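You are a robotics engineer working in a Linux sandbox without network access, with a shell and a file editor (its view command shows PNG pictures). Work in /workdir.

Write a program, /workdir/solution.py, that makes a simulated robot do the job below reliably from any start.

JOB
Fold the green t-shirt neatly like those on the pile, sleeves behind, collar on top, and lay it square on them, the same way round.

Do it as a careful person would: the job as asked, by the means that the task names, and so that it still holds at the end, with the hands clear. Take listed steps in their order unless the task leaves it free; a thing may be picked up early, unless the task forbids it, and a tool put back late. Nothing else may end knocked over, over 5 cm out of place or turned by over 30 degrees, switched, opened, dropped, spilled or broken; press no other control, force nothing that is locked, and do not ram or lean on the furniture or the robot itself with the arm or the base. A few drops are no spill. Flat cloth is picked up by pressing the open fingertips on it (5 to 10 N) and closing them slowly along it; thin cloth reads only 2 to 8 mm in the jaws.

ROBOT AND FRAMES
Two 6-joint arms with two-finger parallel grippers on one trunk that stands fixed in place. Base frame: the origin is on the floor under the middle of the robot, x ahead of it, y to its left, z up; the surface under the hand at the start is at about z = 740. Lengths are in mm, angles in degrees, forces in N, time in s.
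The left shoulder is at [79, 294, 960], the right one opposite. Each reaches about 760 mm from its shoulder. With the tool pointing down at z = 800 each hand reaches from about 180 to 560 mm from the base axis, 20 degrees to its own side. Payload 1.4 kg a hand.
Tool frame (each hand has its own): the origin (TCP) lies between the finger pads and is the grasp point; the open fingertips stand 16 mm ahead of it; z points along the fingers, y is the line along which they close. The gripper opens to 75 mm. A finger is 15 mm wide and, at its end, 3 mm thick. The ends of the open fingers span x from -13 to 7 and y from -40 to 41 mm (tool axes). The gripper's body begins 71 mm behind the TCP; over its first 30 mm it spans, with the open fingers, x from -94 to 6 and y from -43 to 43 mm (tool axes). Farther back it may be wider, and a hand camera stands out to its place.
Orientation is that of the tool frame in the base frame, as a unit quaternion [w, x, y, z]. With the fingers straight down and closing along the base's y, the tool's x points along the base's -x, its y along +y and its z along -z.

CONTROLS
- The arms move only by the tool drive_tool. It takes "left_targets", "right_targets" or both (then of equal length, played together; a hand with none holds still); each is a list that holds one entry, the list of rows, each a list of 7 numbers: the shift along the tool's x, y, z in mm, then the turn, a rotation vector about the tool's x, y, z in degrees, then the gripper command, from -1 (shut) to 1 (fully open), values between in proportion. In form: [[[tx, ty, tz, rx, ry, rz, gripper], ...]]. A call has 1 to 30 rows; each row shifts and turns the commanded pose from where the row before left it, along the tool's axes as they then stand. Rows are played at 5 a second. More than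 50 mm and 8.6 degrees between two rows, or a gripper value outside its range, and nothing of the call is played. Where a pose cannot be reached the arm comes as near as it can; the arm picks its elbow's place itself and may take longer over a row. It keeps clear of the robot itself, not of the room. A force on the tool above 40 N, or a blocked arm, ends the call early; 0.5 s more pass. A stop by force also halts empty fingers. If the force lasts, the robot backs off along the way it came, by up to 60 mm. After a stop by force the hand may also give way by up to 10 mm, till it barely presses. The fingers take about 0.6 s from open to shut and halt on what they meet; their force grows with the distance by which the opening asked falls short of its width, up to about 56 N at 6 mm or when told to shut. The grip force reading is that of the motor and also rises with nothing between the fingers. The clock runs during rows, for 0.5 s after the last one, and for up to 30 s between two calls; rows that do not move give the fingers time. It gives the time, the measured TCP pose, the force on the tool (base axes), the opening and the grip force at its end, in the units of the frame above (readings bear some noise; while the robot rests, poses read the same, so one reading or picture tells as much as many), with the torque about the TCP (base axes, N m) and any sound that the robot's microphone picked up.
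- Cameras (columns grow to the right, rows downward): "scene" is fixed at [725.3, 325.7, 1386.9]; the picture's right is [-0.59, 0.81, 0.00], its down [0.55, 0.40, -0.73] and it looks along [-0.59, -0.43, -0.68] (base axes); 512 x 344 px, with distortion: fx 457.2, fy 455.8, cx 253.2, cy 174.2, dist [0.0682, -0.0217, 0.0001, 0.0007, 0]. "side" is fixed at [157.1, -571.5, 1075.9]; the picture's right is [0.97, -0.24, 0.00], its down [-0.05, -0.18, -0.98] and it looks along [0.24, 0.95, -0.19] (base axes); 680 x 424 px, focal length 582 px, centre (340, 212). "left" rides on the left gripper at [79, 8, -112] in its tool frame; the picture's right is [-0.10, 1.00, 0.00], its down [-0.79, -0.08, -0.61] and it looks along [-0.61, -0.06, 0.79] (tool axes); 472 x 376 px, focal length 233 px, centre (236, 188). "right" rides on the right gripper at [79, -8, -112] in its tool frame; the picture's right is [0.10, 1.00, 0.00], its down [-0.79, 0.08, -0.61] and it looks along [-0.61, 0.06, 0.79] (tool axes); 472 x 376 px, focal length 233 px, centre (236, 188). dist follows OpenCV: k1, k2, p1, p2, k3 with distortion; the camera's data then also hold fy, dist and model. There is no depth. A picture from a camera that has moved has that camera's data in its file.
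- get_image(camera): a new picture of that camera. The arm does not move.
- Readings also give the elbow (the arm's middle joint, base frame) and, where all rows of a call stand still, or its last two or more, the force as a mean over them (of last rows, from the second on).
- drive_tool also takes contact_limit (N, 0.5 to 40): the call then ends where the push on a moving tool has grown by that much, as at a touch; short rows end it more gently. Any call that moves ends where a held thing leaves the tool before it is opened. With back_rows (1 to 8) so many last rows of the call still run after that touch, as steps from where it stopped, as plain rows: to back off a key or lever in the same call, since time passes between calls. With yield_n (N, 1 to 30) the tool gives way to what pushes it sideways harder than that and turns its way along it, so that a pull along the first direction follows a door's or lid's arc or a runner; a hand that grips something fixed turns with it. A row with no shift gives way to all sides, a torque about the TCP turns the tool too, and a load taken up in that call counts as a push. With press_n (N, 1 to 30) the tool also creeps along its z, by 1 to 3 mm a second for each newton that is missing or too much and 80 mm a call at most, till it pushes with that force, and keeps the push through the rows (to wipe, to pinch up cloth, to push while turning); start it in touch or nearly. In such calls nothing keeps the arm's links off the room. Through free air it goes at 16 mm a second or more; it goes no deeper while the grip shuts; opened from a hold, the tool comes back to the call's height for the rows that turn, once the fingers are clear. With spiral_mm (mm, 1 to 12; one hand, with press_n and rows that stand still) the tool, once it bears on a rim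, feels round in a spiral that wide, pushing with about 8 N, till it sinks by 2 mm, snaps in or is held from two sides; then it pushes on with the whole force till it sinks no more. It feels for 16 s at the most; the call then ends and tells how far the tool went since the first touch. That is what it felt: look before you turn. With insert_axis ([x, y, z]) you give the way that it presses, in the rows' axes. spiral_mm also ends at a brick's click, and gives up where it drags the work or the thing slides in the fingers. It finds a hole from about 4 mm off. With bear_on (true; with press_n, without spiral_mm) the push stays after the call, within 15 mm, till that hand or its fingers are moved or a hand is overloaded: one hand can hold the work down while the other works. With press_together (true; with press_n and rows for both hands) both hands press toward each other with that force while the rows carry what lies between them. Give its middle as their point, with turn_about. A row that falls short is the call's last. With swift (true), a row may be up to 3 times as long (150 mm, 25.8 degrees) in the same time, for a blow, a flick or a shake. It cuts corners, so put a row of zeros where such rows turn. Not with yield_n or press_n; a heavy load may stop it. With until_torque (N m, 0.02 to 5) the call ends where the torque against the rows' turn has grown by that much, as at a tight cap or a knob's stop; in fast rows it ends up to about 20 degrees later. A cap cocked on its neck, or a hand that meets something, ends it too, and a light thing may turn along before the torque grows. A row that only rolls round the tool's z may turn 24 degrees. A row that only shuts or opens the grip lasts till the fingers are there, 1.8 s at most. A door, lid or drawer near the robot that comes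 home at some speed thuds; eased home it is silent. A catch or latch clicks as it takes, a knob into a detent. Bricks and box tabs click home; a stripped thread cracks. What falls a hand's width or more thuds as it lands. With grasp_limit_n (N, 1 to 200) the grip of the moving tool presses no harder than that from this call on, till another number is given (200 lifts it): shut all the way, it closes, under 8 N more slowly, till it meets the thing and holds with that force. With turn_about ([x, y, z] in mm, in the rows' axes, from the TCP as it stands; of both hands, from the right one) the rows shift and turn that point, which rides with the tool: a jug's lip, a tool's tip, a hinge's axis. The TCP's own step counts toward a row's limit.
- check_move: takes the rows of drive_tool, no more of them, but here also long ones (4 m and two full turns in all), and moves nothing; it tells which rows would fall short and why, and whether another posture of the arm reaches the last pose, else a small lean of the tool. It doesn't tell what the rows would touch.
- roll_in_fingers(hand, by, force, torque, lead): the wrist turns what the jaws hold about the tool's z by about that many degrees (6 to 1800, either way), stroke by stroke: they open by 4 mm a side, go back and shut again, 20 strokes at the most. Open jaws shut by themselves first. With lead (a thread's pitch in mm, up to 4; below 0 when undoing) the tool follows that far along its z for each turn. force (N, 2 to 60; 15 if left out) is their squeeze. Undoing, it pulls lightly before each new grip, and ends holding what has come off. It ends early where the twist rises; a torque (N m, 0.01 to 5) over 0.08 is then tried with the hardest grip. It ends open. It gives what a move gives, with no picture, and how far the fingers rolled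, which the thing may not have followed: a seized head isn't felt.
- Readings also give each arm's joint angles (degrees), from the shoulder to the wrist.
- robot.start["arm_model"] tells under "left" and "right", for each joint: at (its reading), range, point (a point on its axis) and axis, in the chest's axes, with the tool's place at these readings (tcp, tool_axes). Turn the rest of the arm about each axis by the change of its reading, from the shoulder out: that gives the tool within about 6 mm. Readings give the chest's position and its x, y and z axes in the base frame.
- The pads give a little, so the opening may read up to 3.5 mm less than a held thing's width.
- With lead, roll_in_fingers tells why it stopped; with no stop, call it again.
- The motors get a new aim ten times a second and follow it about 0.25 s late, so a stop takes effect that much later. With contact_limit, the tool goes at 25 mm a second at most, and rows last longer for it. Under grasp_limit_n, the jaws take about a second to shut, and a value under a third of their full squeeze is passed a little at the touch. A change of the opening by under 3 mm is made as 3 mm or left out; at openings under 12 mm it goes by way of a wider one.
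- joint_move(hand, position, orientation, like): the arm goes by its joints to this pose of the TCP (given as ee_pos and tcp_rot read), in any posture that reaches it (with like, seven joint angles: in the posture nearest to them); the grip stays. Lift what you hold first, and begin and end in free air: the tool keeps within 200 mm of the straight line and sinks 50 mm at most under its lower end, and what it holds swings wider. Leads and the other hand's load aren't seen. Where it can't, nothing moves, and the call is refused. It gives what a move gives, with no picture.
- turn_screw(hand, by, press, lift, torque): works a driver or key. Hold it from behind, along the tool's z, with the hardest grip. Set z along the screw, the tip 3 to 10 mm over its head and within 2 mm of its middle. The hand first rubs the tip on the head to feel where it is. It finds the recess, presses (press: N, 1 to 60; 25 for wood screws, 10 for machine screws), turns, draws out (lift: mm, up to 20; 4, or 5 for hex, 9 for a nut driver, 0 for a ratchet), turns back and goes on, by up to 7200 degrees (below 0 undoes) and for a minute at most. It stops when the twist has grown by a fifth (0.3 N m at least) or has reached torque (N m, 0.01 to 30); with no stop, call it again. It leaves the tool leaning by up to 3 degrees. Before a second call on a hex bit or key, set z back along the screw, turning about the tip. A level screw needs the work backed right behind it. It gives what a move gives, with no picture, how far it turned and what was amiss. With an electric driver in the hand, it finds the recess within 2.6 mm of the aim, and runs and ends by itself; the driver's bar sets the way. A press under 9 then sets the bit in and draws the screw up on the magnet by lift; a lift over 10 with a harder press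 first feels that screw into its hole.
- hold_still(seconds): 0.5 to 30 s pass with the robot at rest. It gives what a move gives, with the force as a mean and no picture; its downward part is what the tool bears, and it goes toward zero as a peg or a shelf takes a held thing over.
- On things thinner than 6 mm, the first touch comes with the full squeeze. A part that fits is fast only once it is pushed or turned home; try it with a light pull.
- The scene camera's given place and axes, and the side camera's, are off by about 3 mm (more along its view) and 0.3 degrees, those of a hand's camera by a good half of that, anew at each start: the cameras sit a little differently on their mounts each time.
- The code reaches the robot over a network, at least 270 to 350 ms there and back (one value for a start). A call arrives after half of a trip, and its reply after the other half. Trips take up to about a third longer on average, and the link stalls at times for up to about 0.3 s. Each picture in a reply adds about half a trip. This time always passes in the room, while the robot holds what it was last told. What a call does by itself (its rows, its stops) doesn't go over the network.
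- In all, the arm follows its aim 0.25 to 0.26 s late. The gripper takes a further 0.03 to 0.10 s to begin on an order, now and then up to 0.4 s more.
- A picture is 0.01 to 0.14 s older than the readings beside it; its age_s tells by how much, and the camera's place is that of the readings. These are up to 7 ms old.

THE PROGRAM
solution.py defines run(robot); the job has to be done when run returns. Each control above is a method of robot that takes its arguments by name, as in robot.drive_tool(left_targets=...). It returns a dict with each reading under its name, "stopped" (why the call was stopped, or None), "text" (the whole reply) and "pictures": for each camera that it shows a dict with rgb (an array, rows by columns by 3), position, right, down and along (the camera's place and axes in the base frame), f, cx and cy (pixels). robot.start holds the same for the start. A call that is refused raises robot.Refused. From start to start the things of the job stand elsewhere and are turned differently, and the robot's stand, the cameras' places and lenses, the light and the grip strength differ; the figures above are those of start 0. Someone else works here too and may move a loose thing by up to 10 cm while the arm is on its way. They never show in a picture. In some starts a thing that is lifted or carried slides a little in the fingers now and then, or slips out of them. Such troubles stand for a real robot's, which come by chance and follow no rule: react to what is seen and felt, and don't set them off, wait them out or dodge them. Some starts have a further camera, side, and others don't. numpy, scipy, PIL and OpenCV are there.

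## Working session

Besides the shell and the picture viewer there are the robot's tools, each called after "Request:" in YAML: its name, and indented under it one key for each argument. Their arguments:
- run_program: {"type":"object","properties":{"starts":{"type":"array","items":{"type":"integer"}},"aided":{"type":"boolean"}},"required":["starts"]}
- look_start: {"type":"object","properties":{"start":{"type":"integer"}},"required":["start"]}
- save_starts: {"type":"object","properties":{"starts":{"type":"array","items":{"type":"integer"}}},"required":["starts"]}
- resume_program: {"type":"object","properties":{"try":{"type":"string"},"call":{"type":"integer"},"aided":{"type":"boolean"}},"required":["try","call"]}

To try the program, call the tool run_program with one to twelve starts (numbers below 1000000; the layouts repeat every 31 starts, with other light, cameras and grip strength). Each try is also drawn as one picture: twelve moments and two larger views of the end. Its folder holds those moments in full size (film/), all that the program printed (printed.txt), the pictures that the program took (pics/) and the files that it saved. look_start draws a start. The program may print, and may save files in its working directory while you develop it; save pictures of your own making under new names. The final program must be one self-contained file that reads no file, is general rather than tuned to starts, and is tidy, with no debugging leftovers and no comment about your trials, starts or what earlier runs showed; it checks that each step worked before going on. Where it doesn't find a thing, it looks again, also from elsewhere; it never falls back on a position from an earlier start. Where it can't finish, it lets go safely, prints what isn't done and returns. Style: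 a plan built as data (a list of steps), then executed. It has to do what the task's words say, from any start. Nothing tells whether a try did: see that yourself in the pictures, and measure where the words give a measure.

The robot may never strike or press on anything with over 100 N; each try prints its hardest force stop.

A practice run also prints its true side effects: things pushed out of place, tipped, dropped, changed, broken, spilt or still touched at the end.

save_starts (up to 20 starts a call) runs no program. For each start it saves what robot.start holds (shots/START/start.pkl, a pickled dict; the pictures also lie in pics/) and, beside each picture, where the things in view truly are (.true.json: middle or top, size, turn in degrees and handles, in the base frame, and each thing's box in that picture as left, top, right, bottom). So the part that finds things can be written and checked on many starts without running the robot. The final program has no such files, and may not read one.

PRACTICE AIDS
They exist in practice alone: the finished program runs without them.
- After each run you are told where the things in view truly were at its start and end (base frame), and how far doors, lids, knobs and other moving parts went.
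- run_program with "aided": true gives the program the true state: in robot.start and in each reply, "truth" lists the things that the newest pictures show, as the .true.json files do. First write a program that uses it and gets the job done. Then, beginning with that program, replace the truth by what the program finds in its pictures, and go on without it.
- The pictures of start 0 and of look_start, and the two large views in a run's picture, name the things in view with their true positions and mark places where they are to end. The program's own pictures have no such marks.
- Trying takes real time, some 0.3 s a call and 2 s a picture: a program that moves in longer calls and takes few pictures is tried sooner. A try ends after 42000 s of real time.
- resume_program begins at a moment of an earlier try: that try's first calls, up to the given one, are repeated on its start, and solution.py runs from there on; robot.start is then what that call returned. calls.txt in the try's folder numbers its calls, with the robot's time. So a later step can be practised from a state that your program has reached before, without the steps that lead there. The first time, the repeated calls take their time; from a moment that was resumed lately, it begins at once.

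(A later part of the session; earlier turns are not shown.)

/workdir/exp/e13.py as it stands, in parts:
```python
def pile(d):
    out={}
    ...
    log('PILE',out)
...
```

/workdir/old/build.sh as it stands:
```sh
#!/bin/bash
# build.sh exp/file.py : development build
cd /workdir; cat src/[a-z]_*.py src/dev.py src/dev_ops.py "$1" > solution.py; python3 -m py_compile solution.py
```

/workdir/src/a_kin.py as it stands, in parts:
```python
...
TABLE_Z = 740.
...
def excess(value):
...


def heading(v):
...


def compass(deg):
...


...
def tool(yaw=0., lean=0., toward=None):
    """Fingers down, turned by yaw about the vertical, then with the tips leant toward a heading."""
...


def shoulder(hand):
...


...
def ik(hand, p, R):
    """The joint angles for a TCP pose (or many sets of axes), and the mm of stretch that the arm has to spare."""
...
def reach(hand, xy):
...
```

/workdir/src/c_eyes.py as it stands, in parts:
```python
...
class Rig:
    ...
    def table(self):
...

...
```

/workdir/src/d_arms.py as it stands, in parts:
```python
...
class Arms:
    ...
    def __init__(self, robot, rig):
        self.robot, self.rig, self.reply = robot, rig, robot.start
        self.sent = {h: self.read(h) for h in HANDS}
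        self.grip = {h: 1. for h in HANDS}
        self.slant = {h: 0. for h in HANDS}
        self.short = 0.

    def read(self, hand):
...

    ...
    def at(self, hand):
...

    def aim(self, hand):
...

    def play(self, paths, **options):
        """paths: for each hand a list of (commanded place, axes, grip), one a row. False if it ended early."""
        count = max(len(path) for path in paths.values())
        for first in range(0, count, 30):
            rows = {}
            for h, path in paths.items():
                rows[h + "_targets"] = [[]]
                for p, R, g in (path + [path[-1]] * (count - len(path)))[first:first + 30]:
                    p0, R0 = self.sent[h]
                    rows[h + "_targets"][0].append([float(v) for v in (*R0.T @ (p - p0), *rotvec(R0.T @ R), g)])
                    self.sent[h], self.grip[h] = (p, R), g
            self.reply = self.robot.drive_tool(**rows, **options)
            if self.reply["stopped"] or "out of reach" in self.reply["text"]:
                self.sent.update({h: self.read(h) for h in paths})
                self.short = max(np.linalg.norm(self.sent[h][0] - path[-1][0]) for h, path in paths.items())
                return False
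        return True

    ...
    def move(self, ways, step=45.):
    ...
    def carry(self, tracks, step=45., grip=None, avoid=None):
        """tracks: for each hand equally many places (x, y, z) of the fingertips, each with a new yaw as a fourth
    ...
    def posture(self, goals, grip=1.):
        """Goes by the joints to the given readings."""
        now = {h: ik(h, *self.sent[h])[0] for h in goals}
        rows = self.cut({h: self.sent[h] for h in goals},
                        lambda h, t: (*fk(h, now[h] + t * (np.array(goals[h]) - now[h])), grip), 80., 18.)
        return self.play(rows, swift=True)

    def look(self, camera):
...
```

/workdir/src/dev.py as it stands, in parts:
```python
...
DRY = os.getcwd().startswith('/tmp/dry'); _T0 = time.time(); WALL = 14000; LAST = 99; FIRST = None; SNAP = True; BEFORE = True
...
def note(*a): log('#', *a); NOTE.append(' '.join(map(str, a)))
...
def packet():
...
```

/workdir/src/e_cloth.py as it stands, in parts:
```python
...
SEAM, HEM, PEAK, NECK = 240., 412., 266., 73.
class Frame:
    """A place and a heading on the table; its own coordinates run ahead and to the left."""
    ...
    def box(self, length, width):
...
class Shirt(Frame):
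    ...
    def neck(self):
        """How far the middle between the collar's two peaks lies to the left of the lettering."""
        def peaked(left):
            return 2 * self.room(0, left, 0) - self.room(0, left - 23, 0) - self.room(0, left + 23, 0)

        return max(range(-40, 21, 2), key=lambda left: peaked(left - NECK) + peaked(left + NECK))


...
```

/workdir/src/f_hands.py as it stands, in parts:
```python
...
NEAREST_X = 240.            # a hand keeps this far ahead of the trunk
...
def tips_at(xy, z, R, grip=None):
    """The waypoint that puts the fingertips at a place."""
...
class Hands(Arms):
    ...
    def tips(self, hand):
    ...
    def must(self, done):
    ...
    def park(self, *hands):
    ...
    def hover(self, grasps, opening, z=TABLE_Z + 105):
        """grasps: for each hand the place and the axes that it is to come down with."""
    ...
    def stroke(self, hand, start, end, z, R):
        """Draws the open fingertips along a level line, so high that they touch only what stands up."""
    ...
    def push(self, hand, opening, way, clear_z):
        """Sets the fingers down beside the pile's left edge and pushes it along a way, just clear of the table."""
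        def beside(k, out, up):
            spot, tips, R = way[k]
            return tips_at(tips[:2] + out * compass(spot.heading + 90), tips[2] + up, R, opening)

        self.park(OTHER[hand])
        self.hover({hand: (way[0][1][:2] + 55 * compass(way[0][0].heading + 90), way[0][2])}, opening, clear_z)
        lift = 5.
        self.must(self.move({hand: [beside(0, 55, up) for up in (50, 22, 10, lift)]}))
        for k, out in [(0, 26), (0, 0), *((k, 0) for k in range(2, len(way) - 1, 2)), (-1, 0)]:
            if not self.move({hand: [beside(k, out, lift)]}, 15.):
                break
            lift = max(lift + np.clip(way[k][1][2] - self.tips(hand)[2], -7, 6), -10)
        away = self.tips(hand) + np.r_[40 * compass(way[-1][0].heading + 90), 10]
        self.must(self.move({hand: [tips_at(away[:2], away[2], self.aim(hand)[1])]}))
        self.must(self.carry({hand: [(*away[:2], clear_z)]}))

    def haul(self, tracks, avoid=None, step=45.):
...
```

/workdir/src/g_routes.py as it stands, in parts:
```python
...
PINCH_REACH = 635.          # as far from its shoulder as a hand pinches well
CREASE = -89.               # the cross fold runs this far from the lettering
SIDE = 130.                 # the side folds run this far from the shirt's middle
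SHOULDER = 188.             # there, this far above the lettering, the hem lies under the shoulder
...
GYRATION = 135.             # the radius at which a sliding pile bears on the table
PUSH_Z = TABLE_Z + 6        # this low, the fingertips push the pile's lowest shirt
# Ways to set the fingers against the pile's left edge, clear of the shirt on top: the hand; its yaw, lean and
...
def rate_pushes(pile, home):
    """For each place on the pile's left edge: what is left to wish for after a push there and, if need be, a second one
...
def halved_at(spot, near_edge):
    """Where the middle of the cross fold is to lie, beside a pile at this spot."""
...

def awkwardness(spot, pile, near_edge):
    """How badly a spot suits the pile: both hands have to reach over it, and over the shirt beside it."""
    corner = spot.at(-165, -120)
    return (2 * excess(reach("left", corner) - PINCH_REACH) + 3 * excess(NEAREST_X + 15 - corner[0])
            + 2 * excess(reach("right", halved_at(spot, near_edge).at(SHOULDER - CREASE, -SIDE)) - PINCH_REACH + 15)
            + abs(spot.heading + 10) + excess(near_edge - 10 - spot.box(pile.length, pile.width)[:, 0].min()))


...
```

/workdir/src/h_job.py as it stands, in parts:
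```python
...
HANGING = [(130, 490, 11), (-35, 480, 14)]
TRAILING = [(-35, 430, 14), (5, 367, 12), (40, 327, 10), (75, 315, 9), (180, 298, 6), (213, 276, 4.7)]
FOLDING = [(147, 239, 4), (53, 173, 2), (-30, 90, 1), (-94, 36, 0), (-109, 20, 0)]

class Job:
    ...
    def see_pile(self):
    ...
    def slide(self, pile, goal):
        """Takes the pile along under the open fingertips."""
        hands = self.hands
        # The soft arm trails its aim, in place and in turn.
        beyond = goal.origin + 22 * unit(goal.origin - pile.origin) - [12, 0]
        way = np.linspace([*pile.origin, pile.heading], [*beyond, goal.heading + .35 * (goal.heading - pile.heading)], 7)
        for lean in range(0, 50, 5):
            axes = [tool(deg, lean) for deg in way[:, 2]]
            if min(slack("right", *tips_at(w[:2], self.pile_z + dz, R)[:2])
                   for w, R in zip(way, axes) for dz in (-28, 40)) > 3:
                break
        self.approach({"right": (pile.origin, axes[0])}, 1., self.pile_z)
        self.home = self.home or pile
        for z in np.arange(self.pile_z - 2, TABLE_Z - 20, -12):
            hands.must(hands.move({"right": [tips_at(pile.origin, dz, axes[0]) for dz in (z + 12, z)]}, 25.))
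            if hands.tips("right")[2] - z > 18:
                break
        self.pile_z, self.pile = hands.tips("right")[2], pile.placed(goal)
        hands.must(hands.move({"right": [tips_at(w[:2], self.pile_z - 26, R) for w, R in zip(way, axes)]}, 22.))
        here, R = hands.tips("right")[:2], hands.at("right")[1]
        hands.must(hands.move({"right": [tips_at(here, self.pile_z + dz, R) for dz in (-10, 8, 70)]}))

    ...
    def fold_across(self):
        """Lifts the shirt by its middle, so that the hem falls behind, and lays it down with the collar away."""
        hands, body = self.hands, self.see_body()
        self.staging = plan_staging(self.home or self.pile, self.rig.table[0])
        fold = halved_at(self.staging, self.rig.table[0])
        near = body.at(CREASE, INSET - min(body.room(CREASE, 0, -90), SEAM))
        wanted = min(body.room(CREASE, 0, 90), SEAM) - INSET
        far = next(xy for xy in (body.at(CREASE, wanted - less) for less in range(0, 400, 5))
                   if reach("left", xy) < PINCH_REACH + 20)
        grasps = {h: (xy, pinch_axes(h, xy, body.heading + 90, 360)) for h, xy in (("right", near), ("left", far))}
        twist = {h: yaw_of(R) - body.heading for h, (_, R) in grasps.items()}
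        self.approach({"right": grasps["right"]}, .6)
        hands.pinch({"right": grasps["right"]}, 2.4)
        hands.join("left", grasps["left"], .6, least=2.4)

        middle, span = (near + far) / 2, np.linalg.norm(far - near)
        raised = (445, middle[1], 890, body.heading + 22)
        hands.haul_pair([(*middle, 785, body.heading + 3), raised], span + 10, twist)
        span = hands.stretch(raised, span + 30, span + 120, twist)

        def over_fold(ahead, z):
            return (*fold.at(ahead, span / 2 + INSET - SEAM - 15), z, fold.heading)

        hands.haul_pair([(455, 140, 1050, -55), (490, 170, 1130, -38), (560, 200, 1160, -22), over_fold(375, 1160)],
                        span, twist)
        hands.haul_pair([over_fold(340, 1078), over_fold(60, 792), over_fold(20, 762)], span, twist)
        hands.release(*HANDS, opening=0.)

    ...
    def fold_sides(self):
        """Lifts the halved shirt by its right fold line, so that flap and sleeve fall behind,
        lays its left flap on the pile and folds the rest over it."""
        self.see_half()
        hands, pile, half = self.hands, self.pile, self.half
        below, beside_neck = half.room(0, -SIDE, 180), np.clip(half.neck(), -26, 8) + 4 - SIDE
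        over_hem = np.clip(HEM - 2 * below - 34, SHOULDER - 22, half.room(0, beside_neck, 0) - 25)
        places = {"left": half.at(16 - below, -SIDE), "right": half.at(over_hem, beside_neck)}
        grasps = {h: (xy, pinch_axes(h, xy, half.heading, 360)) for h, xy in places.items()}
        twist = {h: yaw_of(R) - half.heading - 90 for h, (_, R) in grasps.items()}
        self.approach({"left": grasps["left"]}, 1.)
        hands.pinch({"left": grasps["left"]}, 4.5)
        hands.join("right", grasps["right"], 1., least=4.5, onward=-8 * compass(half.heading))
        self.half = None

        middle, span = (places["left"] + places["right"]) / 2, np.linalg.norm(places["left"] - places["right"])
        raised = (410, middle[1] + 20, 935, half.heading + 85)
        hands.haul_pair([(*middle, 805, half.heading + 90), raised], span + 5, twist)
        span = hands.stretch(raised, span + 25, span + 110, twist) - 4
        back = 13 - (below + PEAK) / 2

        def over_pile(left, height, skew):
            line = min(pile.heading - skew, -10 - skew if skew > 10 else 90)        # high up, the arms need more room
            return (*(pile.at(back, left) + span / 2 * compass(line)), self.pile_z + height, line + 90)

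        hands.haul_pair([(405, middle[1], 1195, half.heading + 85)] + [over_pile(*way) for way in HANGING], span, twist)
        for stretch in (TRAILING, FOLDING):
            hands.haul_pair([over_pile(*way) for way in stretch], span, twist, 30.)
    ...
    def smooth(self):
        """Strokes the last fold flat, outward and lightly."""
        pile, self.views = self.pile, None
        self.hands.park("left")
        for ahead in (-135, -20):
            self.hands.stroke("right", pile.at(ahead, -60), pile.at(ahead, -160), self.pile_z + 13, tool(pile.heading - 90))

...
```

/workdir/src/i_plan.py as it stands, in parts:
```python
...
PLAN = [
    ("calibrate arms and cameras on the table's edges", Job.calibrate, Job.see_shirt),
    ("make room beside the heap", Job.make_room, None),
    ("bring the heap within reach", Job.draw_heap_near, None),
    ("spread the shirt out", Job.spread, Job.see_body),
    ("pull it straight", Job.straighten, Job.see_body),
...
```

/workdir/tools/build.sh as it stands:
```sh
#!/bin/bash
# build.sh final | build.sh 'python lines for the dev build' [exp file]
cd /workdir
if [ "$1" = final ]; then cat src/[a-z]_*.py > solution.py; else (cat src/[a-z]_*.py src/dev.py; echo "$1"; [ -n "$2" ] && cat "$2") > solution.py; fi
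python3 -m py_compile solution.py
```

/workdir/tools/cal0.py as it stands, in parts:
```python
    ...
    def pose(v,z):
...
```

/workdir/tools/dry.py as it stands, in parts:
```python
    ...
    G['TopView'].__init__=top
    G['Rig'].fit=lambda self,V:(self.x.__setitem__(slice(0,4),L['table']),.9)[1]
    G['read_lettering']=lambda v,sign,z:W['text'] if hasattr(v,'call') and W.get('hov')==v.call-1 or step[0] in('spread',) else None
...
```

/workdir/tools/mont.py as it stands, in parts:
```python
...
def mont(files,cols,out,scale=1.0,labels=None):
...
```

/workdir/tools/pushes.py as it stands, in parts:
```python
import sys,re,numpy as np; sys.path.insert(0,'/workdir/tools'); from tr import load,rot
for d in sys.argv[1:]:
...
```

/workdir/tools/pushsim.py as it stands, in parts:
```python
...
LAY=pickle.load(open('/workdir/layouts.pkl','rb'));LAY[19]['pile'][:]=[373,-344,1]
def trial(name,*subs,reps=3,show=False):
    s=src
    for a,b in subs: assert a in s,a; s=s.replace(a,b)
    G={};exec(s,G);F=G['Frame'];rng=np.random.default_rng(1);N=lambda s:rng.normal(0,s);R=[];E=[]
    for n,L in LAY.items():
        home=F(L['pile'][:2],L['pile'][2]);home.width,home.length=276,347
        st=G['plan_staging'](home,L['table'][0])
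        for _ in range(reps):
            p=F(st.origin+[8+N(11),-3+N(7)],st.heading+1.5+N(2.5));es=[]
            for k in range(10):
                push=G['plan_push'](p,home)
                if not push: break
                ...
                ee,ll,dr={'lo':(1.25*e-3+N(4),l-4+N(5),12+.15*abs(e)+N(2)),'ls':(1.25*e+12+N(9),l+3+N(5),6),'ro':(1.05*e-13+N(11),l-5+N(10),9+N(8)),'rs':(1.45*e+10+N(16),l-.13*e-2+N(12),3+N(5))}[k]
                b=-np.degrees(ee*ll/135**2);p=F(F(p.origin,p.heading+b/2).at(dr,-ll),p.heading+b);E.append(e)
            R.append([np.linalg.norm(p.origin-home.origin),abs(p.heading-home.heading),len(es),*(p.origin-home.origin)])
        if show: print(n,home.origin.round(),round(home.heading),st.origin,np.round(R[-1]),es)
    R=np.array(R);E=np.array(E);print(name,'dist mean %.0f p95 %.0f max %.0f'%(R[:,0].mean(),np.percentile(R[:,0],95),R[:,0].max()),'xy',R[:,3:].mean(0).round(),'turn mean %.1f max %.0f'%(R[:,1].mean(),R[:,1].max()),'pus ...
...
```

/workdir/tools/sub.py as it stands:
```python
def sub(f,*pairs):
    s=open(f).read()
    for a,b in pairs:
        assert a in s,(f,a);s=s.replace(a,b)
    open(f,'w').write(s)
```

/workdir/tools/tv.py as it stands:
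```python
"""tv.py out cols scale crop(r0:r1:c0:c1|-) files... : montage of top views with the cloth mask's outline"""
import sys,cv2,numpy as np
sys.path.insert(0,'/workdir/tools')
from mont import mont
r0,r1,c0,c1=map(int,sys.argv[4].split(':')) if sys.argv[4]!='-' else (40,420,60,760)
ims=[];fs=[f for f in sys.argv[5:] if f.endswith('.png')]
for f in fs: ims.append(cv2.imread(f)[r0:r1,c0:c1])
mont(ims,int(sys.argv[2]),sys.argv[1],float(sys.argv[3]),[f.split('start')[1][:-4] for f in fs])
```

```bash
cd /workdir && python3 - <<'EOF'
import sys; sys.path.insert(0,'/workdir/tools')
from sub import sub
sub('tools/pushsim.py',("        if show: print(n,","            if show and (R[-1][0]>34 or R[-1][1]>17): print(n,"),("es=[]\n","es=[(*p.origin.round().astype(int).tolist(),round(p.heading))]\n"),(";E.append(e)",";E.append(e);es[-1]+=(*p.origin.round().astype(int).tolist(),round(p.heading))"),("8+N(11)","BIAS+N(11)"),("def trial(name,*subs,","def trial(name,*subs,BIAS=2,"))
EOF
cat > /tmp/t1.py <<'EOF'
import sys; sys.path.insert(0,'/workdir/tools')
from pushsim import trial
G=('GYRATION = 135.','GYRATION = 120.')
D=('compass(pose[2] + bend / 2 - 90)','compass(pose[2] + bend / 2 - 85)')
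D2=('compass(pose[2] + bend / 2 - 90)','compass(pose[2] + bend / 2 - 83)')
P=('length / 3e5','length / 7e4')
P2=('length / 3e5','length / 1.2e5')
if sys.argv[1]=='a':
    trial('G D2 P2',G,D2,P2,show=True,reps=10)
else:
    trial('G D2 P2 short',G,D2,P2,('min(length, 150, max(70, .6 * off))','min(length, 110, max(50, .45 * off))'),reps=10,show=True)
EOF
(python3 /tmp/t1.py a & python3 /tmp/t1.py b > /tmp/o.txt; wait; cat /tmp/o.txt) | sed 's/, /,/g'
```

```text
1 [ 410. -487.] 2 [ 440. -200.] [ 34.   0.   4. -32.  12.] [(446,-195,-11),('ls',20,111,421,-300,-23),('rs',-30,113,382,-427,-11),('ro',-70,64,378,-475,2)]
3 [ 420. -440.] 13 [ 440. -210.] [47.  9.  5. 46.  4.] [(443,-205,-3),('ls',50,60,437,-269,-19),('ls',10,44,428,-311,-22),('lo',-60,81,435,-392,-1),('ro',-30,48,466,-436,4)]
3 [ 420. -440.] 13 [ 440. -210.] [ 22.  22.   5. -21.   8.] [(446,-204,-3),('ls',60,45,444,-254,-16),('ls',20,36,436,-297,-21),('rs',0,72,399,-372,-30),('ro',-120,69,399,-431,-9)]
8 [ 457. -507.] 15 [ 440. -200.] [ 50.   7.   4. -50.   5.] [(444,-199,-11),('lo',0,112,439,-304,-11),('rs',-10,104,416,-433,-22),('ro',-120,69,407,-502,8)]
8 [ 457. -507.] 15 [ 440. -200.] [35.  1.  4. 28. 22.] [(424,-204,-9),('lo',-10,150,421,-351,-4),('ro',-30,97,437,-437,10),('ro',-10,70,484,-485,14)]
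17 [ 532. -421.] 9 [ 470. -200.] [39.  3.  5. 36. 16.] [(455,-201,-5),('lo',-60,115,493,-304,21),('ro',30,75,537,-358,23),('rs',80,56,550,-379,14),('ro',40,32,568,-405,12)]
19 [ 373. -344.] 1 [ 440. -180.] [ 50.  15.   4.  49. -11.] [(446,-190,-8),('ls',50,52,436,-248,-23),('ls',0,71,414,-316,-23),('lo',-60,40,422,-355,-14)]
19 [ 373. -344.] 1 [ 440. -180.] [49. 18.  4. 49. -4.] [(446,-183,-6),('ls',60,44,443,-226,-18),('ls',10,83,419,-304,-25),('lo',-50,48,422,-348,-17)]
19 [ 373. -344.] 1 [ 440. -180.] [ 29.  17.   4.  23. -18.] [(445,-196,-10),('ls',50,42,440,-239,-20),('ls',10,67,419,-305,-25),('rs',-50,48,396,-362,-16)]
19 [ 373. -344.] 1 [ 440. -180.] [ 48.  14.   5.  45. -18.] [(446,-174,-7),('ls',70,36,444,-213,-18),('ls',30,36,440,-240,-23),('ls',0,76,416,-308,-25),('lo',-60,48,418,-362,-13)]
19 [ 373. -344.] 1 [ 440. -180.] [ 40.  13.   4.  25. -31.] [(443,-178,-5),('ls',70,46,441,-222,-16),('ls',20,74,424,-291,-22),('rs',-20,64,398,-375,-12)]
19 [ 373. -344.] 1 [ 440. -180.] [30. 19.  5. 29. -8.] [(439,-184,-9),('ls',60,44,434,-226,-21),('ls',20,48,420,-270,-27),('ls',-30,70,397,-332,-25),('ro',-120,24,402,-352,-18)]
19 [ 373. -344.] 1 [ 440. -180.] [27. 18.  4. 27.  3.] [(436,-187,-8),('ls',60,42,432,-227,-19),('ls',30,40,420,-271,-26),('ls',-30,70,400,-341,-17)]
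19 [ 373. -344.] 1 [ 440. -180.] [ 40.  15.   4.  38. -11.] [(438,-185,-5),('ls',70,44,432,-234,-22),('ls',0,77,405,-307,-27),('lo',-80,48,411,-355,-14)]
19 [ 373. -344.] 1 [ 440. -180.] [17. 18.  4. 17. -2.] [(437,-181,-10),('ls',60,44,429,-228,-23),('ls',20,40,414,-274,-28),('ls',-50,70,390,-346,-17)]
18 [ 512. -459.] 4 [ 470. -200.] [35.  3.  4. 24. 26.] [(464,-209,-7),('lo',-30,128,487,-341,11),('ro',20,73,512,-403,11),('ro',40,56,536,-433,7)]
21 [ 461. -454.] -5 [ 470. -190.] [35.  3.  5. 34.  9.] [(460,-200,-11),('lo',-10,131,457,-322,-2),('ro',10,79,476,-394,3),('ro',50,56,491,-427,0),('ro',50,24,495,-445,-2)]
G D2 P2 dist mean 15 p95 32 max 50 xy [4. 3.] turn mean 3.7 max 22 pushes 4.6 e>=60: 0.24 e<=-70: 0.34 per run
0 [ 493. -439.] 6 [ 470. -200.] [34.  2.  6. 33.  8.] [(482,-195,-8),('lo',-10,110,486,-295,-4),('rs',10,65,486,-367,-4),('ro',-30,50,504,-419,4),('ro',0,16,508,-413,5),('ro',10,24,526,-430,4)]
1 [ 410. -487.] 2 [ 440. -200.] [35.  9.  5. 29. 20.] [(432,-199,-11),('lo',10,82,429,-281,-15),('rs',10,94,416,-346,-8),('ro',20,64,427,-423,-7),('ro',-10,50,439,-466,-7)]
1 [ 410. -487.] 2 [ 440. -200.] [36.  1.  6. 35.  7.] [(431,-196,-6),('lo',20,82,434,-276,-13),('rs',20,96,416,-351,-21),('ro',-40,62,412,-410,-8),('ro',-20,50,426,-439,-4),('ro',0,48,445,-480,1)]
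8 [ 457. -507.] 15 [ 440. -200.] [44.  1.  9. 42. 13.] [(445,-199,-11),('lo',0,110,435,-300,-10),('rs',-10,95,417,-398,-6),('ro',-110,53,424,-447,13),('ro',-20,50,450,-494,15),('ro',0,16,453,-495,15),('ro',0,16,461,-485,15),('ro',10,16,474,-474,14),('ro',20,24,498,-494,14)]
9 [ 465. -433.] 14 [ 440. -190.] [42.  5.  5. 36. 21.] [(431,-197,-11),('lo',-30,108,440,-309,3),('ro',-10,57,461,-348,6),('ro',0,50,486,-384,7),('ro',0,40,501,-412,9)]
13 [ 485. -453.] 14 [ 450. -190.] [35.  3.  5. 27. 22.] [(447,-196,-9),('lo',-20,110,451,-305,0),('ro',-20,69,461,-367,11),('ro',0,50,496,-406,12),('ro',20,40,512,-431,10)]
14 [ 396. -424.] -18 [ 440. -180.] [51.  7.  5. 46. 20.] [(441,-190,-8),('ls',30,94,415,-290,-28),('lo',-70,61,416,-349,-11),('ro',30,50,433,-403,-12),('rs',60,24,442,-404,-12)]
15 [ 454. -407.] 11 [ 440. -210.] [36.  9.  5. 36.  3.] [(445,-217,-6),('lo',10,75,447,-294,-8),('lo',-30,52,463,-335,-3),('ro',-20,50,472,-372,-1),('ro',-40,32,490,-404,2)]
16 [ 439. -606.] 19 [ 450. -180.] [35. 10.  7. 33. 10.] [(414,-178,-8),('lo',0,110,408,-289,-7),('ro',0,110,408,-375,-2),('ro',10,106,420,-494,1),('ro',20,52,442,-539,0),('ro',-40,50,453,-564,5),('ro',-30,40,472,-596,9)]
19 [ 373. -344.] 1 [ 440. -180.] [ 34.   8.   5.  28. -20.] [(430,-179,-8),('ls',70,39,425,-225,-19),('ls',30,45,414,-266,-26),('ls',-30,50,399,-318,-21),('ro',-90,32,401,-364,-7)]
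19 [ 373. -344.] 1 [ 440. -180.] [ 36.   9.   5.  33. -15.] [(441,-177,-13),('ls',50,41,433,-218,-23),('ls',20,48,418,-262,-29),('ls',-40,50,400,-314,-23),('ro',-100,32,406,-359,-8)]
19 [ 373. -344.] 1 [ 440. -180.] [ 55.  14.   5.  54. -13.] [(442,-185,-11),('ls',60,39,438,-225,-18),('ls',30,39,429,-265,-24),('ls',-10,50,411,-318,-25),('lo',-90,32,427,-357,-13)]
19 [ 373. -344.] 1 [ 440. -180.] [43. 16.  4. 43. -1.] [(448,-190,-8),('ls',60,39,444,-232,-19),('ls',10,61,423,-299,-25),('rs',-40,50,416,-345,-15)]
19 [ 373. -344.] 1 [ 440. -180.] [38. 17.  5. 38. -8.] [(442,-186,-9),('ls',60,39,438,-223,-21),('ls',20,47,423,-273,-27),('ls',-30,50,405,-325,-24),('ro',-110,24,411,-352,-16)]
19 [ 373. -344.] 1 [ 440. -180.] [42. 23.  4. 42.  4.] [(449,-195,-7),('ls',60,38,445,-238,-19),('ls',20,44,432,-285,-25),('ls',-20,50,415,-340,-22)]
19 [ 373. -344.] 1 [ 440. -180.] [23. 23.  4. 22.  5.] [(447,-191,-9),('ls',60,38,441,-234,-21),('ls',10,59,421,-296,-26),('rs',-40,50,395,-339,-22)]
19 [ 373. -344.] 1 [ 440. -180.] [ 47.  10.   5.  43. -18.] [(431,-185,-8),('ls',70,38,430,-219,-18),('ls',30,47,418,-265,-25),('ls',-30,50,403,-314,-23),('ro',-80,40,416,-362,-9)]
22 [ 427. -459.] -11 [ 440. -210.] [34.  9.  5. 29. 19.] [(445,-204,-10),('lo',0,110,443,-301,-8),('rs',10,71,421,-394,-8),('ro',0,50,431,-444,-3),('ro',100,16,455,-440,-2)]
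28 [ 416. -592.] -2 [ 450. -210.] [45.  5.  7. 44.  9.] [(455,-209,-6),('ls',20,96,439,-304,-21),('rs',-20,110,430,-392,-10),('ro',10,91,411,-478,-16),('ro',-40,52,425,-531,-6),('ro',0,50,438,-572,-7),('ro',-10,24,460,-584,-7)]
G D2 P2 short dist mean 17 p95 34 max 55 xy [8. 4.] turn mean 3.5 max 23 pushes 5.5 e>=60: 0.16 e<=-70: 0.29 per run
```

```bash
cd /workdir && cat > /tmp/ed.py <<'EOF'
import sys; sys.path.insert(0,'/workdir/tools')
from sub import sub
sub('src/g_routes.py',
('GYRATION = 135. ','GYRATION = 120. '),
('PUSH_Z = TABLE_Z + 6 ','VEER = 6.                   # the giving fingers drag a pushed pile toward its collar by this angle\nPUSH_Z = TABLE_Z + 6 '),
('compass(pose[2] + bend / 2 - 90)','compass(pose[2] + bend / 2 - 90 + VEER)'),
('length / 3e5','length / 1.2e5'))
sub('src/h_job.py',('- [12, 0]','- [17, 0]'))
sub('src/f_hands.py',
('''        away = self.tips(hand) + np.r_[40 * compass(way[-1][0].heading + 90), 10]
        self.must(self.move({hand: [tips_at(away[:2], away[2], self.aim(hand)[1])]}))
        self.must(self.carry({hand: [(*away[:2], clear_z)]}))
''','''        self.must(self.move({hand: [beside(0, 30, 22)]}, 30.))
        self.must(self.carry({hand: [(*self.tips(hand)[:2], clear_z)]}))
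'''))
sub('src/d_arms.py',
('''        self.short = 0.
''','''        self.short, self.adrift = 0., set()
'''),
('''                self.sent.update({h: self.read(h) for h in paths})
''','''                self.adrift.update(paths)
                self.regain(paths)
'''),
('''    def play(self, paths, **options):''','''    def regain(self, hands):
        """After a move that ended early, the commanded pose is known only from the readings, and best in free air."""
        self.sent.update({h: self.read(h) for h in hands if h in self.adrift})

    def play(self, paths, **options):'''),
('''        now = {h: ik(h, *self.sent[h])[0] for h in goals}
''','''        self.regain(goals)
        now = {h: ik(h, *self.sent[h])[0] for h in goals}
'''),
('''        return self.play(rows, swift=True)
''','''        done = self.play(rows, swift=True)
        self.regain(goals)
        self.adrift -= set(goals)
        return done
'''))
EOF
python3 /tmp/ed.py
cat > exp/e49.py <<'EOF'

def smooth(job):
    pile, job.views = job.pile, None
    job.hands.park("left")
    for ahead in (-135, -20):
        job.hands.stroke("right", pile.at(ahead, -60), pile.at(ahead, -160), job.pile_z + 13, tool(pile.heading - 90))
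        job.hands.hover({"right": (pile.at(-60, -60), tool(pile.heading))}, 1., 1000)
        v = job.hands.look("right"); note(ahead, packet())
        if not DRY: cv2.imwrite('after%d.png' % ahead, v.rgb[..., ::-1])
PLAN[8] = ("smooth", smooth, None); LAST = 9
EOF
tools/build.sh '' exp/e49.py && python3 tools/dry.py 10
```

```text
10 sim 291 awake 103 cpu 10 [] staging [480, -190] -10.0;  ; -135 ; -20 ; ;  home [-6, 305] -2
```

Request:
resume_program:
  try: "048_start754"
  call: 251
  aided: true

```text
start 754: the program ran to its end; ended at 406 s after 22 calls; force stops 0; side effects: tee pile was pushed out of place; picture: runs/049_start754/film.png
truly, at the start (base frame, mm): green t-shirt middle [438.0, -28.0, 761.0], its own corners (two of the hem, then the upper outer ends) [[363.0, 98.0, 741.0], [462.0, -25.0, 745.0], [322.0, 31.0, 744.0], [452.0, 153.0, 741.0]], the middle of its top edge [554.0, -4.0, 741.0], 24% lying open
truly, at the end (base frame, mm): green t-shirt middle [472.0, -207.0, 791.0], its own corners (two of the hem, then the upper outer ends) [[630.0, -180.0, 781.0], [581.0, -278.0, 781.0], [521.0, -165.0, 788.0], [511.0, -245.0, 780.0]], the middle of its top edge [650.0, -248.0, 781.0], 28% lying open; folded green t-shirt middle [503.0, -197.0, 769.0], turned -99.0 degrees; folded green t-shirt middle [507.0, -196.0, 749.0], turned -102.0 degrees
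-135 top819 [[-184,-141],[129,-133],[138,138],[-185,131]] n[155,-5]; -20 top816 [[-186,-146],[129,-157],[136,122],[-186,117]] n[153,-27]; top816 [[-186,-146],[129,-157],[136,122],[-186,117]] n[153,-27]; stack [483, -190] -10 L356 W282 neck-4 fill0.96; home [-3, 304] -2
```

```bash
cd /workdir; ls runs/049_start754; grep -n "regain" src/d_arms.py; python3 - <<'EOF'
import sys,cv2; sys.path.insert(0,'/workdir/tools')
from mont import mont
fs=['runs/049_start754/after-135.png','runs/049_start754/after-20.png']
mont([cv2.imread(f) for f in fs],2,'v/a.png',1.5,fs)
EOF
```

```text
after-135.png
after-20.png
calls.txt
film
film.png
insp_a_L.png
insp_a_R.png
log.txt
pics
printed.txt
rig.pkl
solution.py
step9.pkl
truth.txt
102:    def regain(self, hands):
120:                self.regain(paths)
190:        self.regain(goals)
195:        self.regain(goals)
```

View /workdir/v/a.png

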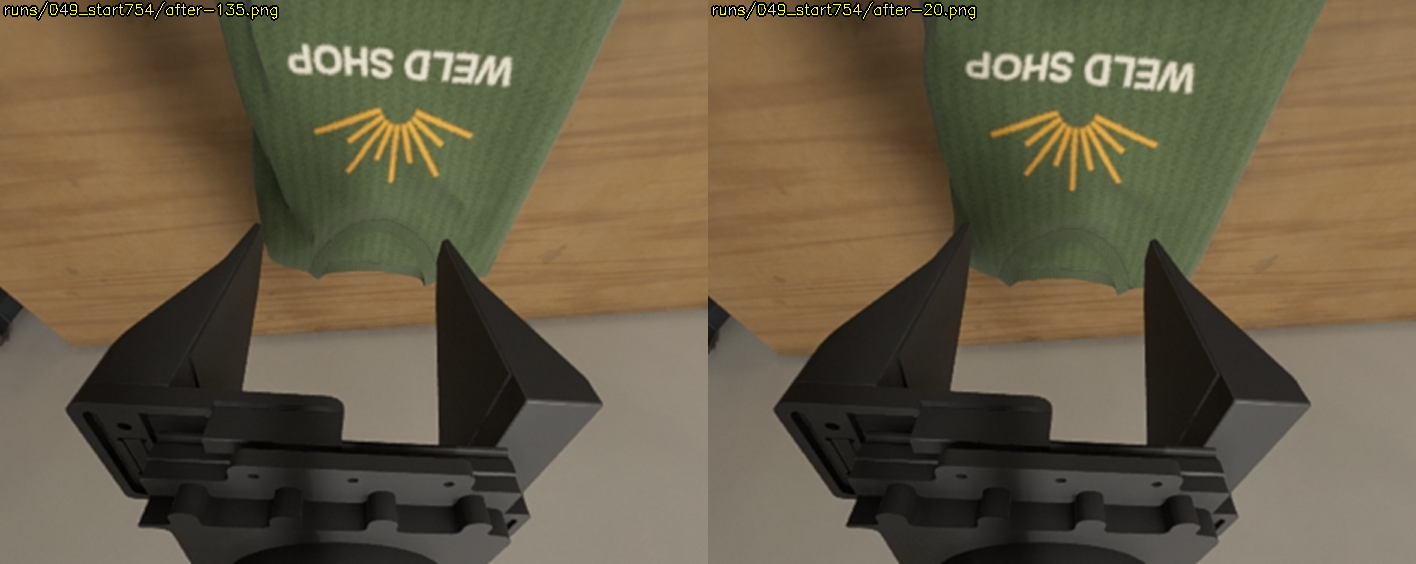

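```bash
cd /workdir && cat > exp/e50.py <<'EOF'

def smooth(job):
    hands, pile, job.views = job.hands, job.pile, None
    xy, R = pile.at(-70, 100), tool(pile.heading - 90, 25, heading(pile.origin - shoulder("left")[:2]) - 20)
    hands.park("right")
    hands.hover({"left": (xy, R)}, 1., job.pile_z + 90)
    hands.must(hands.move({"left": [tips_at(xy, job.pile_z + dz, R) for dz in (30, -18)]}, 25.))
    for ahead in (-135, -20):
        job.hands.stroke("right", pile.at(ahead, -62), pile.at(ahead, -160), job.pile_z + 13, tool(pile.heading - 90))
    hands.must(hands.move({"left": [tips_at(xy, job.pile_z + dz, R) for dz in (10, 90)]}, 25.))
    job.see_pile()
PLAN[8] = ("smooth", smooth, None); LAST = 9
EOF
tools/build.sh '' exp/e50.py && python3 tools/dry.py 10 1 21
```

```text
10 sim 303 awake 103 cpu 9 [] staging [480, -190] -10.0;  ; ;  home [-6, 305] -2
1 sim 303 awake 102 cpu 10 [] staging [450, -180] -10.0;  ; ;  home [38, 307] -12
21 sim 348 awake 103 cpu 10 [] staging [460, -190] -6.0;  ; ;  home [-3, 265] -1
```

Request:
resume_program:
  try: "048_start754"
  call: 251
  aided: true

```text
start 754: the program ran to its end; ended at 424 s after 37 calls; force stops 0; side effects: tee pile was pushed out of place; picture: runs/050_start754/film.png
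truly, at the start (base frame, mm): green t-shirt middle [438.0, -28.0, 761.0], its own corners (two of the hem, then the upper outer ends) [[363.0, 98.0, 741.0], [462.0, -25.0, 745.0], [322.0, 31.0, 744.0], [452.0, 153.0, 741.0]], the middle of its top edge [554.0, -4.0, 741.0], 24% lying open
truly, at the end (base frame, mm): green t-shirt middle [475.0, -194.0, 790.0], its own corners (two of the hem, then the upper outer ends) [[630.0, -179.0, 781.0], [583.0, -275.0, 781.0], [521.0, -164.0, 788.0], [511.0, -244.0, 780.0]], the middle of its top edge [654.0, -226.0, 781.0], 29% lying open; folded green t-shirt middle [503.0, -198.0, 769.0], turned -99.0 degrees; folded green t-shirt middle [507.0, -196.0, 749.0], turned -102.0 degrees
top817 [[-187,-133],[127,-134],[140,144],[-182,141]] n[154,-4]; stack [483, -194] -9 L354 W288 neck-7 fill0.96; home [-3, 299] -1
```

```bash
cd /workdir; grep '|' runs/050_start754/log.txt | head -9 | cut -c1-130; python3 - <<'EOF'
import sys,cv2,glob; sys.path.insert(0,'/workdir/tools')
from mont import mont
d='runs/050_start754/';t=sorted(glob.glob(d+'top*.png'))[-1]
mont([cv2.resize(cv2.imread(t)[120:360,345:646],(472,376)),cv2.imread(d+'insp_a_L.png'),cv2.imread(d+'insp_a_R.png')],3,'v/a.png',1.2,['top','L','R'])
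EOF
```

```text
c253 370s r2 n11      | l [429, -73, 899] l24 e[1, 1, 5] F[-10, 9, -2] g74.7
c254 372s r12 n5      | l [432, -80, 813] l26 e[4, -6, 27] F[3, -2, 10] g74.7
c255 374s r33 n4      | r [342, -226, 891] l0 e[3, 4, -2] F[5, -2, 1] g75.0
c256 376s r36 n4      | r [343, -226, 824] l0 e[4, 3, 3] F[0, 0, 3] g75.0
c257 379s r74 n10      | r [321, -322, 878] l0 e[-2, 4, -6] F[0, 1, -3] g75.0
c258 380s r30 n2      | r [451, -249, 894] l0 e[-2, -1, 1] F[-7, 0, -2] g75.0
c259 382s r49 n4      | r [456, -247, 826] l0 e[3, 1, 5] F[0, -1, 2] g75.0
c260 384s r98 n10      | r [434, -340, 875] l1 e[-3, 5, -8] F[0, 0, -4] g75.0
c261 387s r42 n6      | l [427, -73, 884] l24 e[-1, 1, -11] F[-6, 5, -3] g74.7
```

View /workdir/v/a.png

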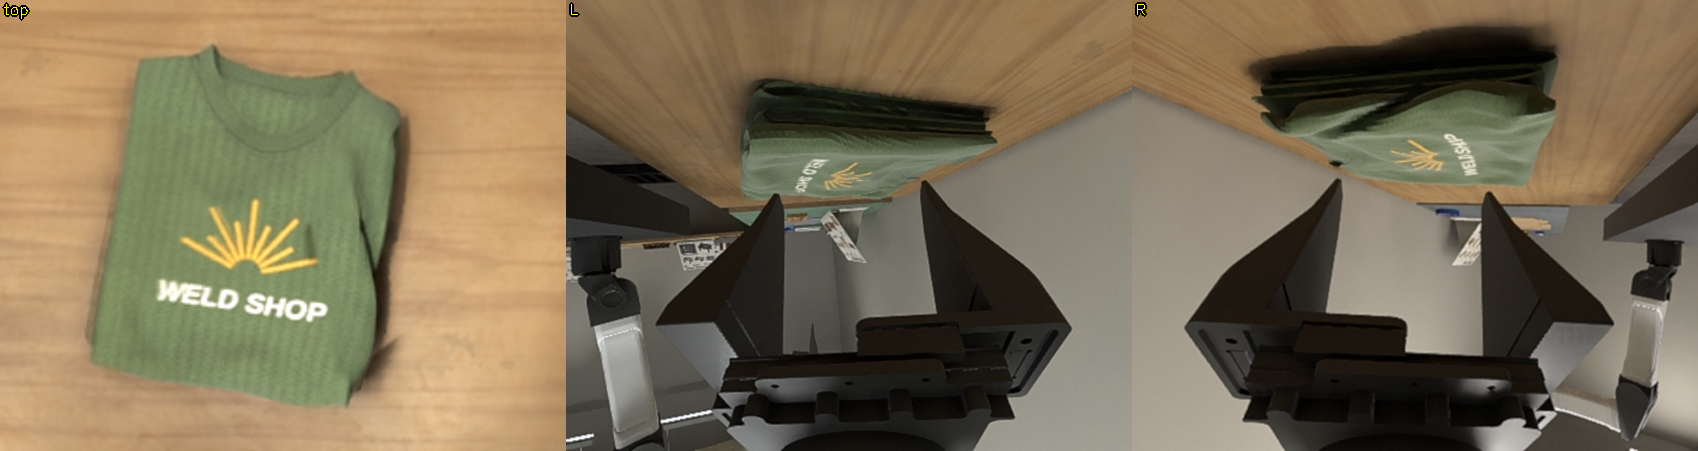

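```bash
cd /workdir && for s in 753 754 755 761 762 766 772 774; do echo $s $(awk '/== fold_sides/,/== smooth/' runs/048_start$s/log.txt | grep '^shirt\|^pinched\|# span' | sed 's/\.0//g; s/pinched//; s/, /,/g' | tr '\n' ' '); done; python3 tools/tv.py v/a.png 4 1.05 60:400:70:450 $(for d in runs/048*; do ls $d/top*_fold_across.png | tail -1; done)
```

```text
753 shirt [382,310] -20.5 n1 neck -26 sides [243,212] back [98,91,80] front [236,246,247,251,246] [('left',[259,217],-20,[0,0],8.1)] [('right',[499,104],-10,[10,5],7.1)] # span 299
754 shirt [389,301] -19.8 n1 neck -6 sides [245,194] back [96,94,88] front [237,263,250,260,242] [('left',[270,206],-20,[-2,-4],7.8)] [('right',[520,114],0,[9,14],6.8)] # span 280
755 shirt [411,284] -22 n1 neck 2 sides [238,164] back [97,96,93] front [240,264,243,259,242] [('left',[287,194],-22,[4,2],4.8)] [('right',[535,100],-2,[7,7],4.8)] # span 283
761 shirt [388,307] -21.5 n1 neck 0 sides [237,240] back [104,97,86] front [242,265,248,263,246] [('left',[259,218],-21,[-1,0],6.3)] [('right',[500,127],-1,[8,6],5.2)] # span 273
762 shirt [401,292] -20.5 n1 neck -10 sides [242,222] back [96,91,83] front [247,272,259,258,246] [('left',[281,198],-21,[0,-2],6.3)] [('right',[528,99],-1,[9,8],7.9)] # span 284
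766 shirt [383,291] -21.3 n1 neck -6 sides [251,212] back [100,94,88] front [238,262,247,258,248] [('left',[258,201],-21,[-4,-5],7.8)] [('right',[501,104],-11,[5,4],7.2)] # span 291
772 shirt [381,276] -21 n1 neck -26 sides [243,174] back [101,99,88] front [232,248,250,250,238] [('left',[255,185],-21,[-1,-2],8.2)] [('right',[491,71],-21,[6,2],7.2)] # span 295
774 shirt [387,309] -20.7 n1 neck -10 sides [244,235] back [96,96,90] front [239,260,253,259,240] [('left',[266,216],-21,[-1,1],6.2)] [('right',[513,116],-1,[7,11],6.2)] # span 280
```

View /workdir/v/a.png

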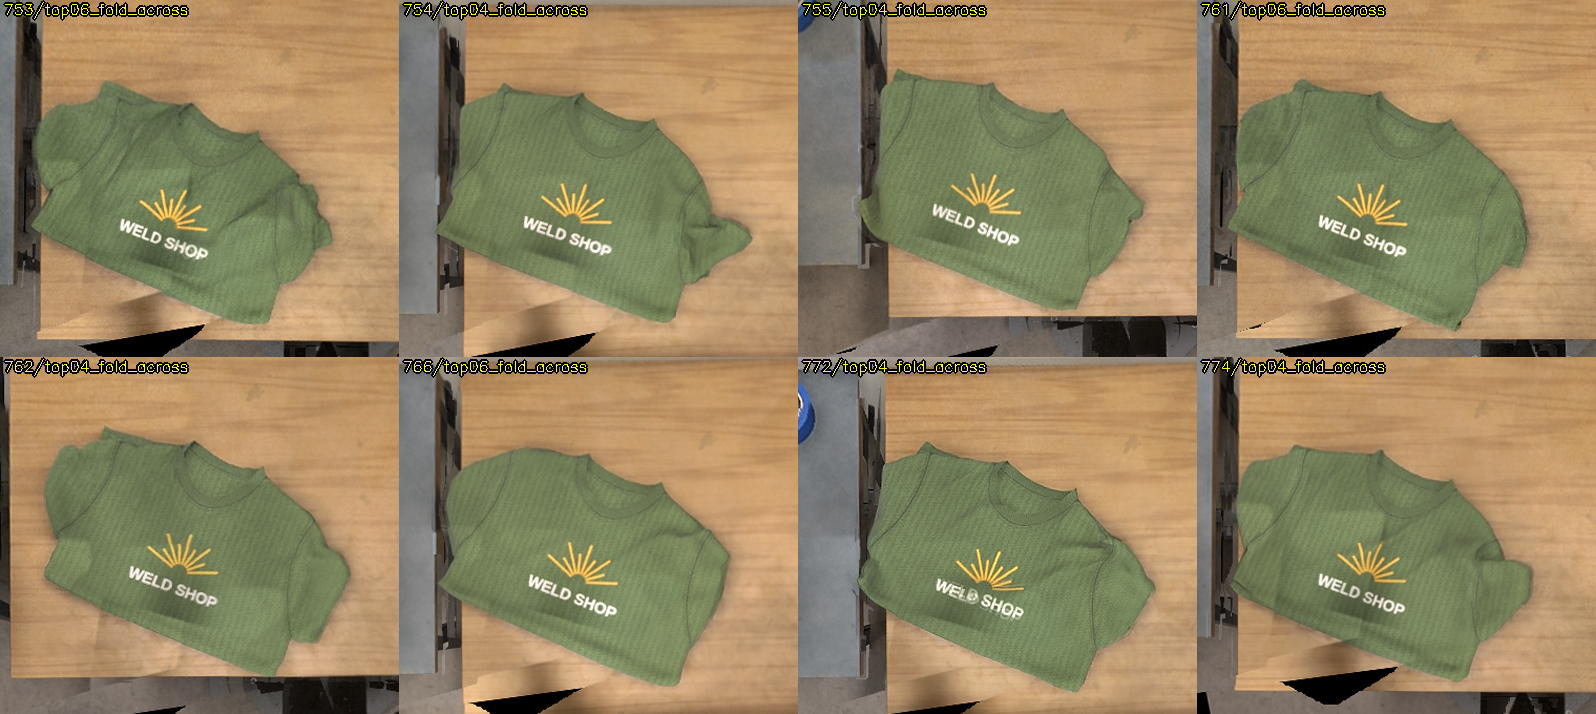

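```bash
cd /workdir && cat > /tmp/ed.py <<'EOF'
import sys; sys.path.insert(0,'/workdir/tools')
from sub import sub
sub('src/g_routes.py',('SIDE = 130. ','SIDE = 133. '))
sub('src/h_job.py',
('(75, 315, 9), (180, 298, 6), (213, 276, 4.7)]','(75, 317, 9), (187, 300, 8), (222, 276, 7.2)]'),
('(40, 327, 10)','(40, 329, 10)'),
('FOLDING = [(147, 239, 4), (53, 173, 2), (-30, 90, 1), (-94, 36, 0), (-109, 20, 0)]','FOLDING = [(152, 239, 6), (55, 173, 4), (-30, 90, 3), (-95, 36, 2), (-110, 20, 2)]'),
('np.clip(half.neck(), -26, 8) + 4 - SIDE','.7 * half.neck() - SIDE'),
('back = 13 - ','back = 14 - '),
('''        """Strokes the last fold flat, outward and lightly."""
''','''        """Strokes out the tuft that the left hand's pinch leaves at the rear corner."""
'''),
('''        for ahead in (-135, -20):
            self.hands.stroke("right", pile.at(ahead, -60), pile.at(ahead, -160), self.pile_z + 13, tool(pile.heading - 90))
''','''        self.hands.stroke("right", pile.at(-135, -60), pile.at(-135, -155), self.pile_z + 13, tool(pile.heading - 90))
'''))
sub('src/e_cloth.py',('range(-40, 21, 2)','range(-36, 17, 2)'))
EOF
python3 /tmp/ed.py
tools/build.sh '' && (python3 tools/dry.py $(seq 0 15) > /tmp/d1.txt 2>&1 & python3 tools/dry.py $(seq 16 30) > /tmp/d2.txt 2>&1; wait; cat /tmp/d1.txt /tmp/d2.txt | sed 's/sim.*cpu [0-9]*//; s/;  ; ; //' | cut -c1-200)
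```

```text
0  [] staging [470, -200] -10.0 home [-19, -20] 8
1  [] staging [450, -180] -10.0 home [-31, -9] 3
2  [] staging [450, -210] -10.0 home [-23, -16] 3
3  [] staging [440, -170] -10.0 home [-18, -20] 4
4  [] staging [460, -190] -10.0 home [-30, -19] 2
5  [] staging [480, -200] -10.0 home [-34, 6] 5
6  [] staging [460, -190] -10.0 home [-14, -14] 7
7  [] staging [440, -190] -6.0 home [-12, -19] 5
8  [] staging [460, -190] -10.0 home [-25, -11] 2
9  [] staging [440, -180] -10.0 home [-14, -25] 5
10  [] staging [490, -190] -10.0 home [-18, 3] 8
11  [] staging [460, -220] -14.0 home [-9, -20] 6
12  [] staging [490, -190] -10.0 home [-15, -12] 5
13  [] staging [450, -180] -10.0 home [-11, -24] 6
14  [] staging [440, -170] -10.0 home [-17, -8] 4
15  [] staging [440, -200] -10.0 home [-22, -18] 3
16  [] staging [450, -180] -10.0 home [-33, 5] -4
17  [] staging [480, -190] -10.0 home [-10, -19] 8
18  [] staging [480, -200] -10.0 home [-9, -21] 6
19  [] staging [440, -170] -10.0 home [-2, -4] -14
20  [] staging [460, -200] -10.0 home [-21, -2] 5
21  [] staging [460, -190] -6.0 home [-14, -14] 5
22  [] staging [450, -180] -10.0 home [-15, -13] 4
23  [] staging [490, -190] -10.0 home [-11, -25] 8
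24  [] staging [450, -210] -10.0 home [-23, -9] 5
25  [] staging [440, -180] -10.0 home [-13, -19] 5
26  [] staging [460, -180] -10.0 home [-20, -3] 9
27  [] staging [470, -200] -10.0 home [-15, -12] 9
28  [] staging [460, -180] -10.0 home [-15, -17] 7
29  [] staging [440, -210] -10.0 home [-11, -11] 4
30  [] staging [450, -180] -10.0 home [-18, 3] 11
```

```bash
cd /workdir && cat > /tmp/ed.py <<'EOF'
import sys; sys.path.insert(0,'/workdir/tools')
from sub import sub
s=open('src/g_routes.py').read(); a=s.index('def awkwardness')
s=s[:a]+'''def awkwardness(spot, pile, table):
    """How badly a spot suits the pile: it and the shirt beside it have to lie on the table, within the hands' reach."""
    corner, half = spot.at(-165, -120), halved_at(spot, table[0])
    return (2 * excess(reach("left", corner) - PINCH_REACH) + 3 * excess(NEAREST_X + 15 - corner[0])
            + 2 * excess(reach("right", half.at(SHOULDER - CREASE, -SIDE)) - PINCH_REACH + 15)
            + excess(table[0] - 10 - spot.box(pile.length, pile.width)[:, 0].min())
            + .4 * excess(half.at(0, SEAM - 70)[1] - table[3]) + abs(spot.heading + 10))


def plan_staging(home, table):
    """A spot that suits the pile, from which it can be pushed back home."""
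    spots = [Frame((x, y), deg) for x in range(400, 521, 10) for y in range(-250, -99, 10) for deg in range(-18, 0, 4)]
    costs = np.array([awkwardness(spot, home, table) for spot in spots])
    best = min(np.argsort(costs)[:200], key=lambda k: costs[k] + rate_pushes(spots[k], home)[0][0])
    return spots[best]
'''
open('src/g_routes.py','w').write(s)
sub('src/h_job.py',('plan_staging(self.home or self.pile, self.rig.table[0])','plan_staging(self.home or self.pile, self.rig.table)'))
sub('tools/pushsim.py',("L['table'][0])","L['table'])"))
EOF
python3 /tmp/ed.py; tools/build.sh '' && (python3 tools/dry.py 7 13 21 25 29 11 > /tmp/d1.txt 2>&1 & python3 tools/dry.py 19 14 26 28 16 23 > /tmp/d2.txt 2>&1; wait; cat /tmp/d1.txt /tmp/d2.txt | sed 's/sim.*cpu [0-9]*//; s/;  ; ; //' | cut -c1-200); cp -r src old/v051
```

```text
7  [] staging [440, -190] -6.0 home [-12, -19] 5
13  [] staging [450, -180] -10.0 home [-11, -24] 6
21  [] staging [460, -190] -6.0 home [-14, -14] 5
25  [] staging [440, -180] -10.0 home [-13, -19] 5
29  [] staging [440, -210] -10.0 home [-11, -11] 4
11  [] staging [460, -220] -14.0 home [-9, -20] 6
19  [] staging [440, -170] -10.0 home [-2, -4] -14
14  [] staging [440, -170] -10.0 home [-17, -8] 4
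26  [] staging [450, -220] -14.0 home [-13, -18] 6
28  [] staging [450, -240] -18.0 home [-22, -2] 7
16  [] staging [440, -210] -10.0 home [-29, -19] -6
23  [] staging [490, -190] -10.0 home [-11, -25] 8
```

```bash
cd /workdir && sed -i 's/for deg in range(-18, 0, 4)\]/for deg in (-14, -10, -6)]/' src/g_routes.py && tools/build.sh '' && (python3 tools/dry.py 28 26 19 | cut -c1-200); rm -r old/v051; cp -r src old/v051
```

```text
28 sim 406 awake 103 cpu 10 [] staging [440, -210] -10.0;  ; ;  home [-19, -13] 7
26 sim 405 awake 102 cpu 10 [] staging [450, -220] -14.0;  ; ;  home [-13, -18] 6
19 sim 415 awake 134 cpu 11 [] staging [440, -170] -10.0;  ; ;  home [-2, -4] -14
```

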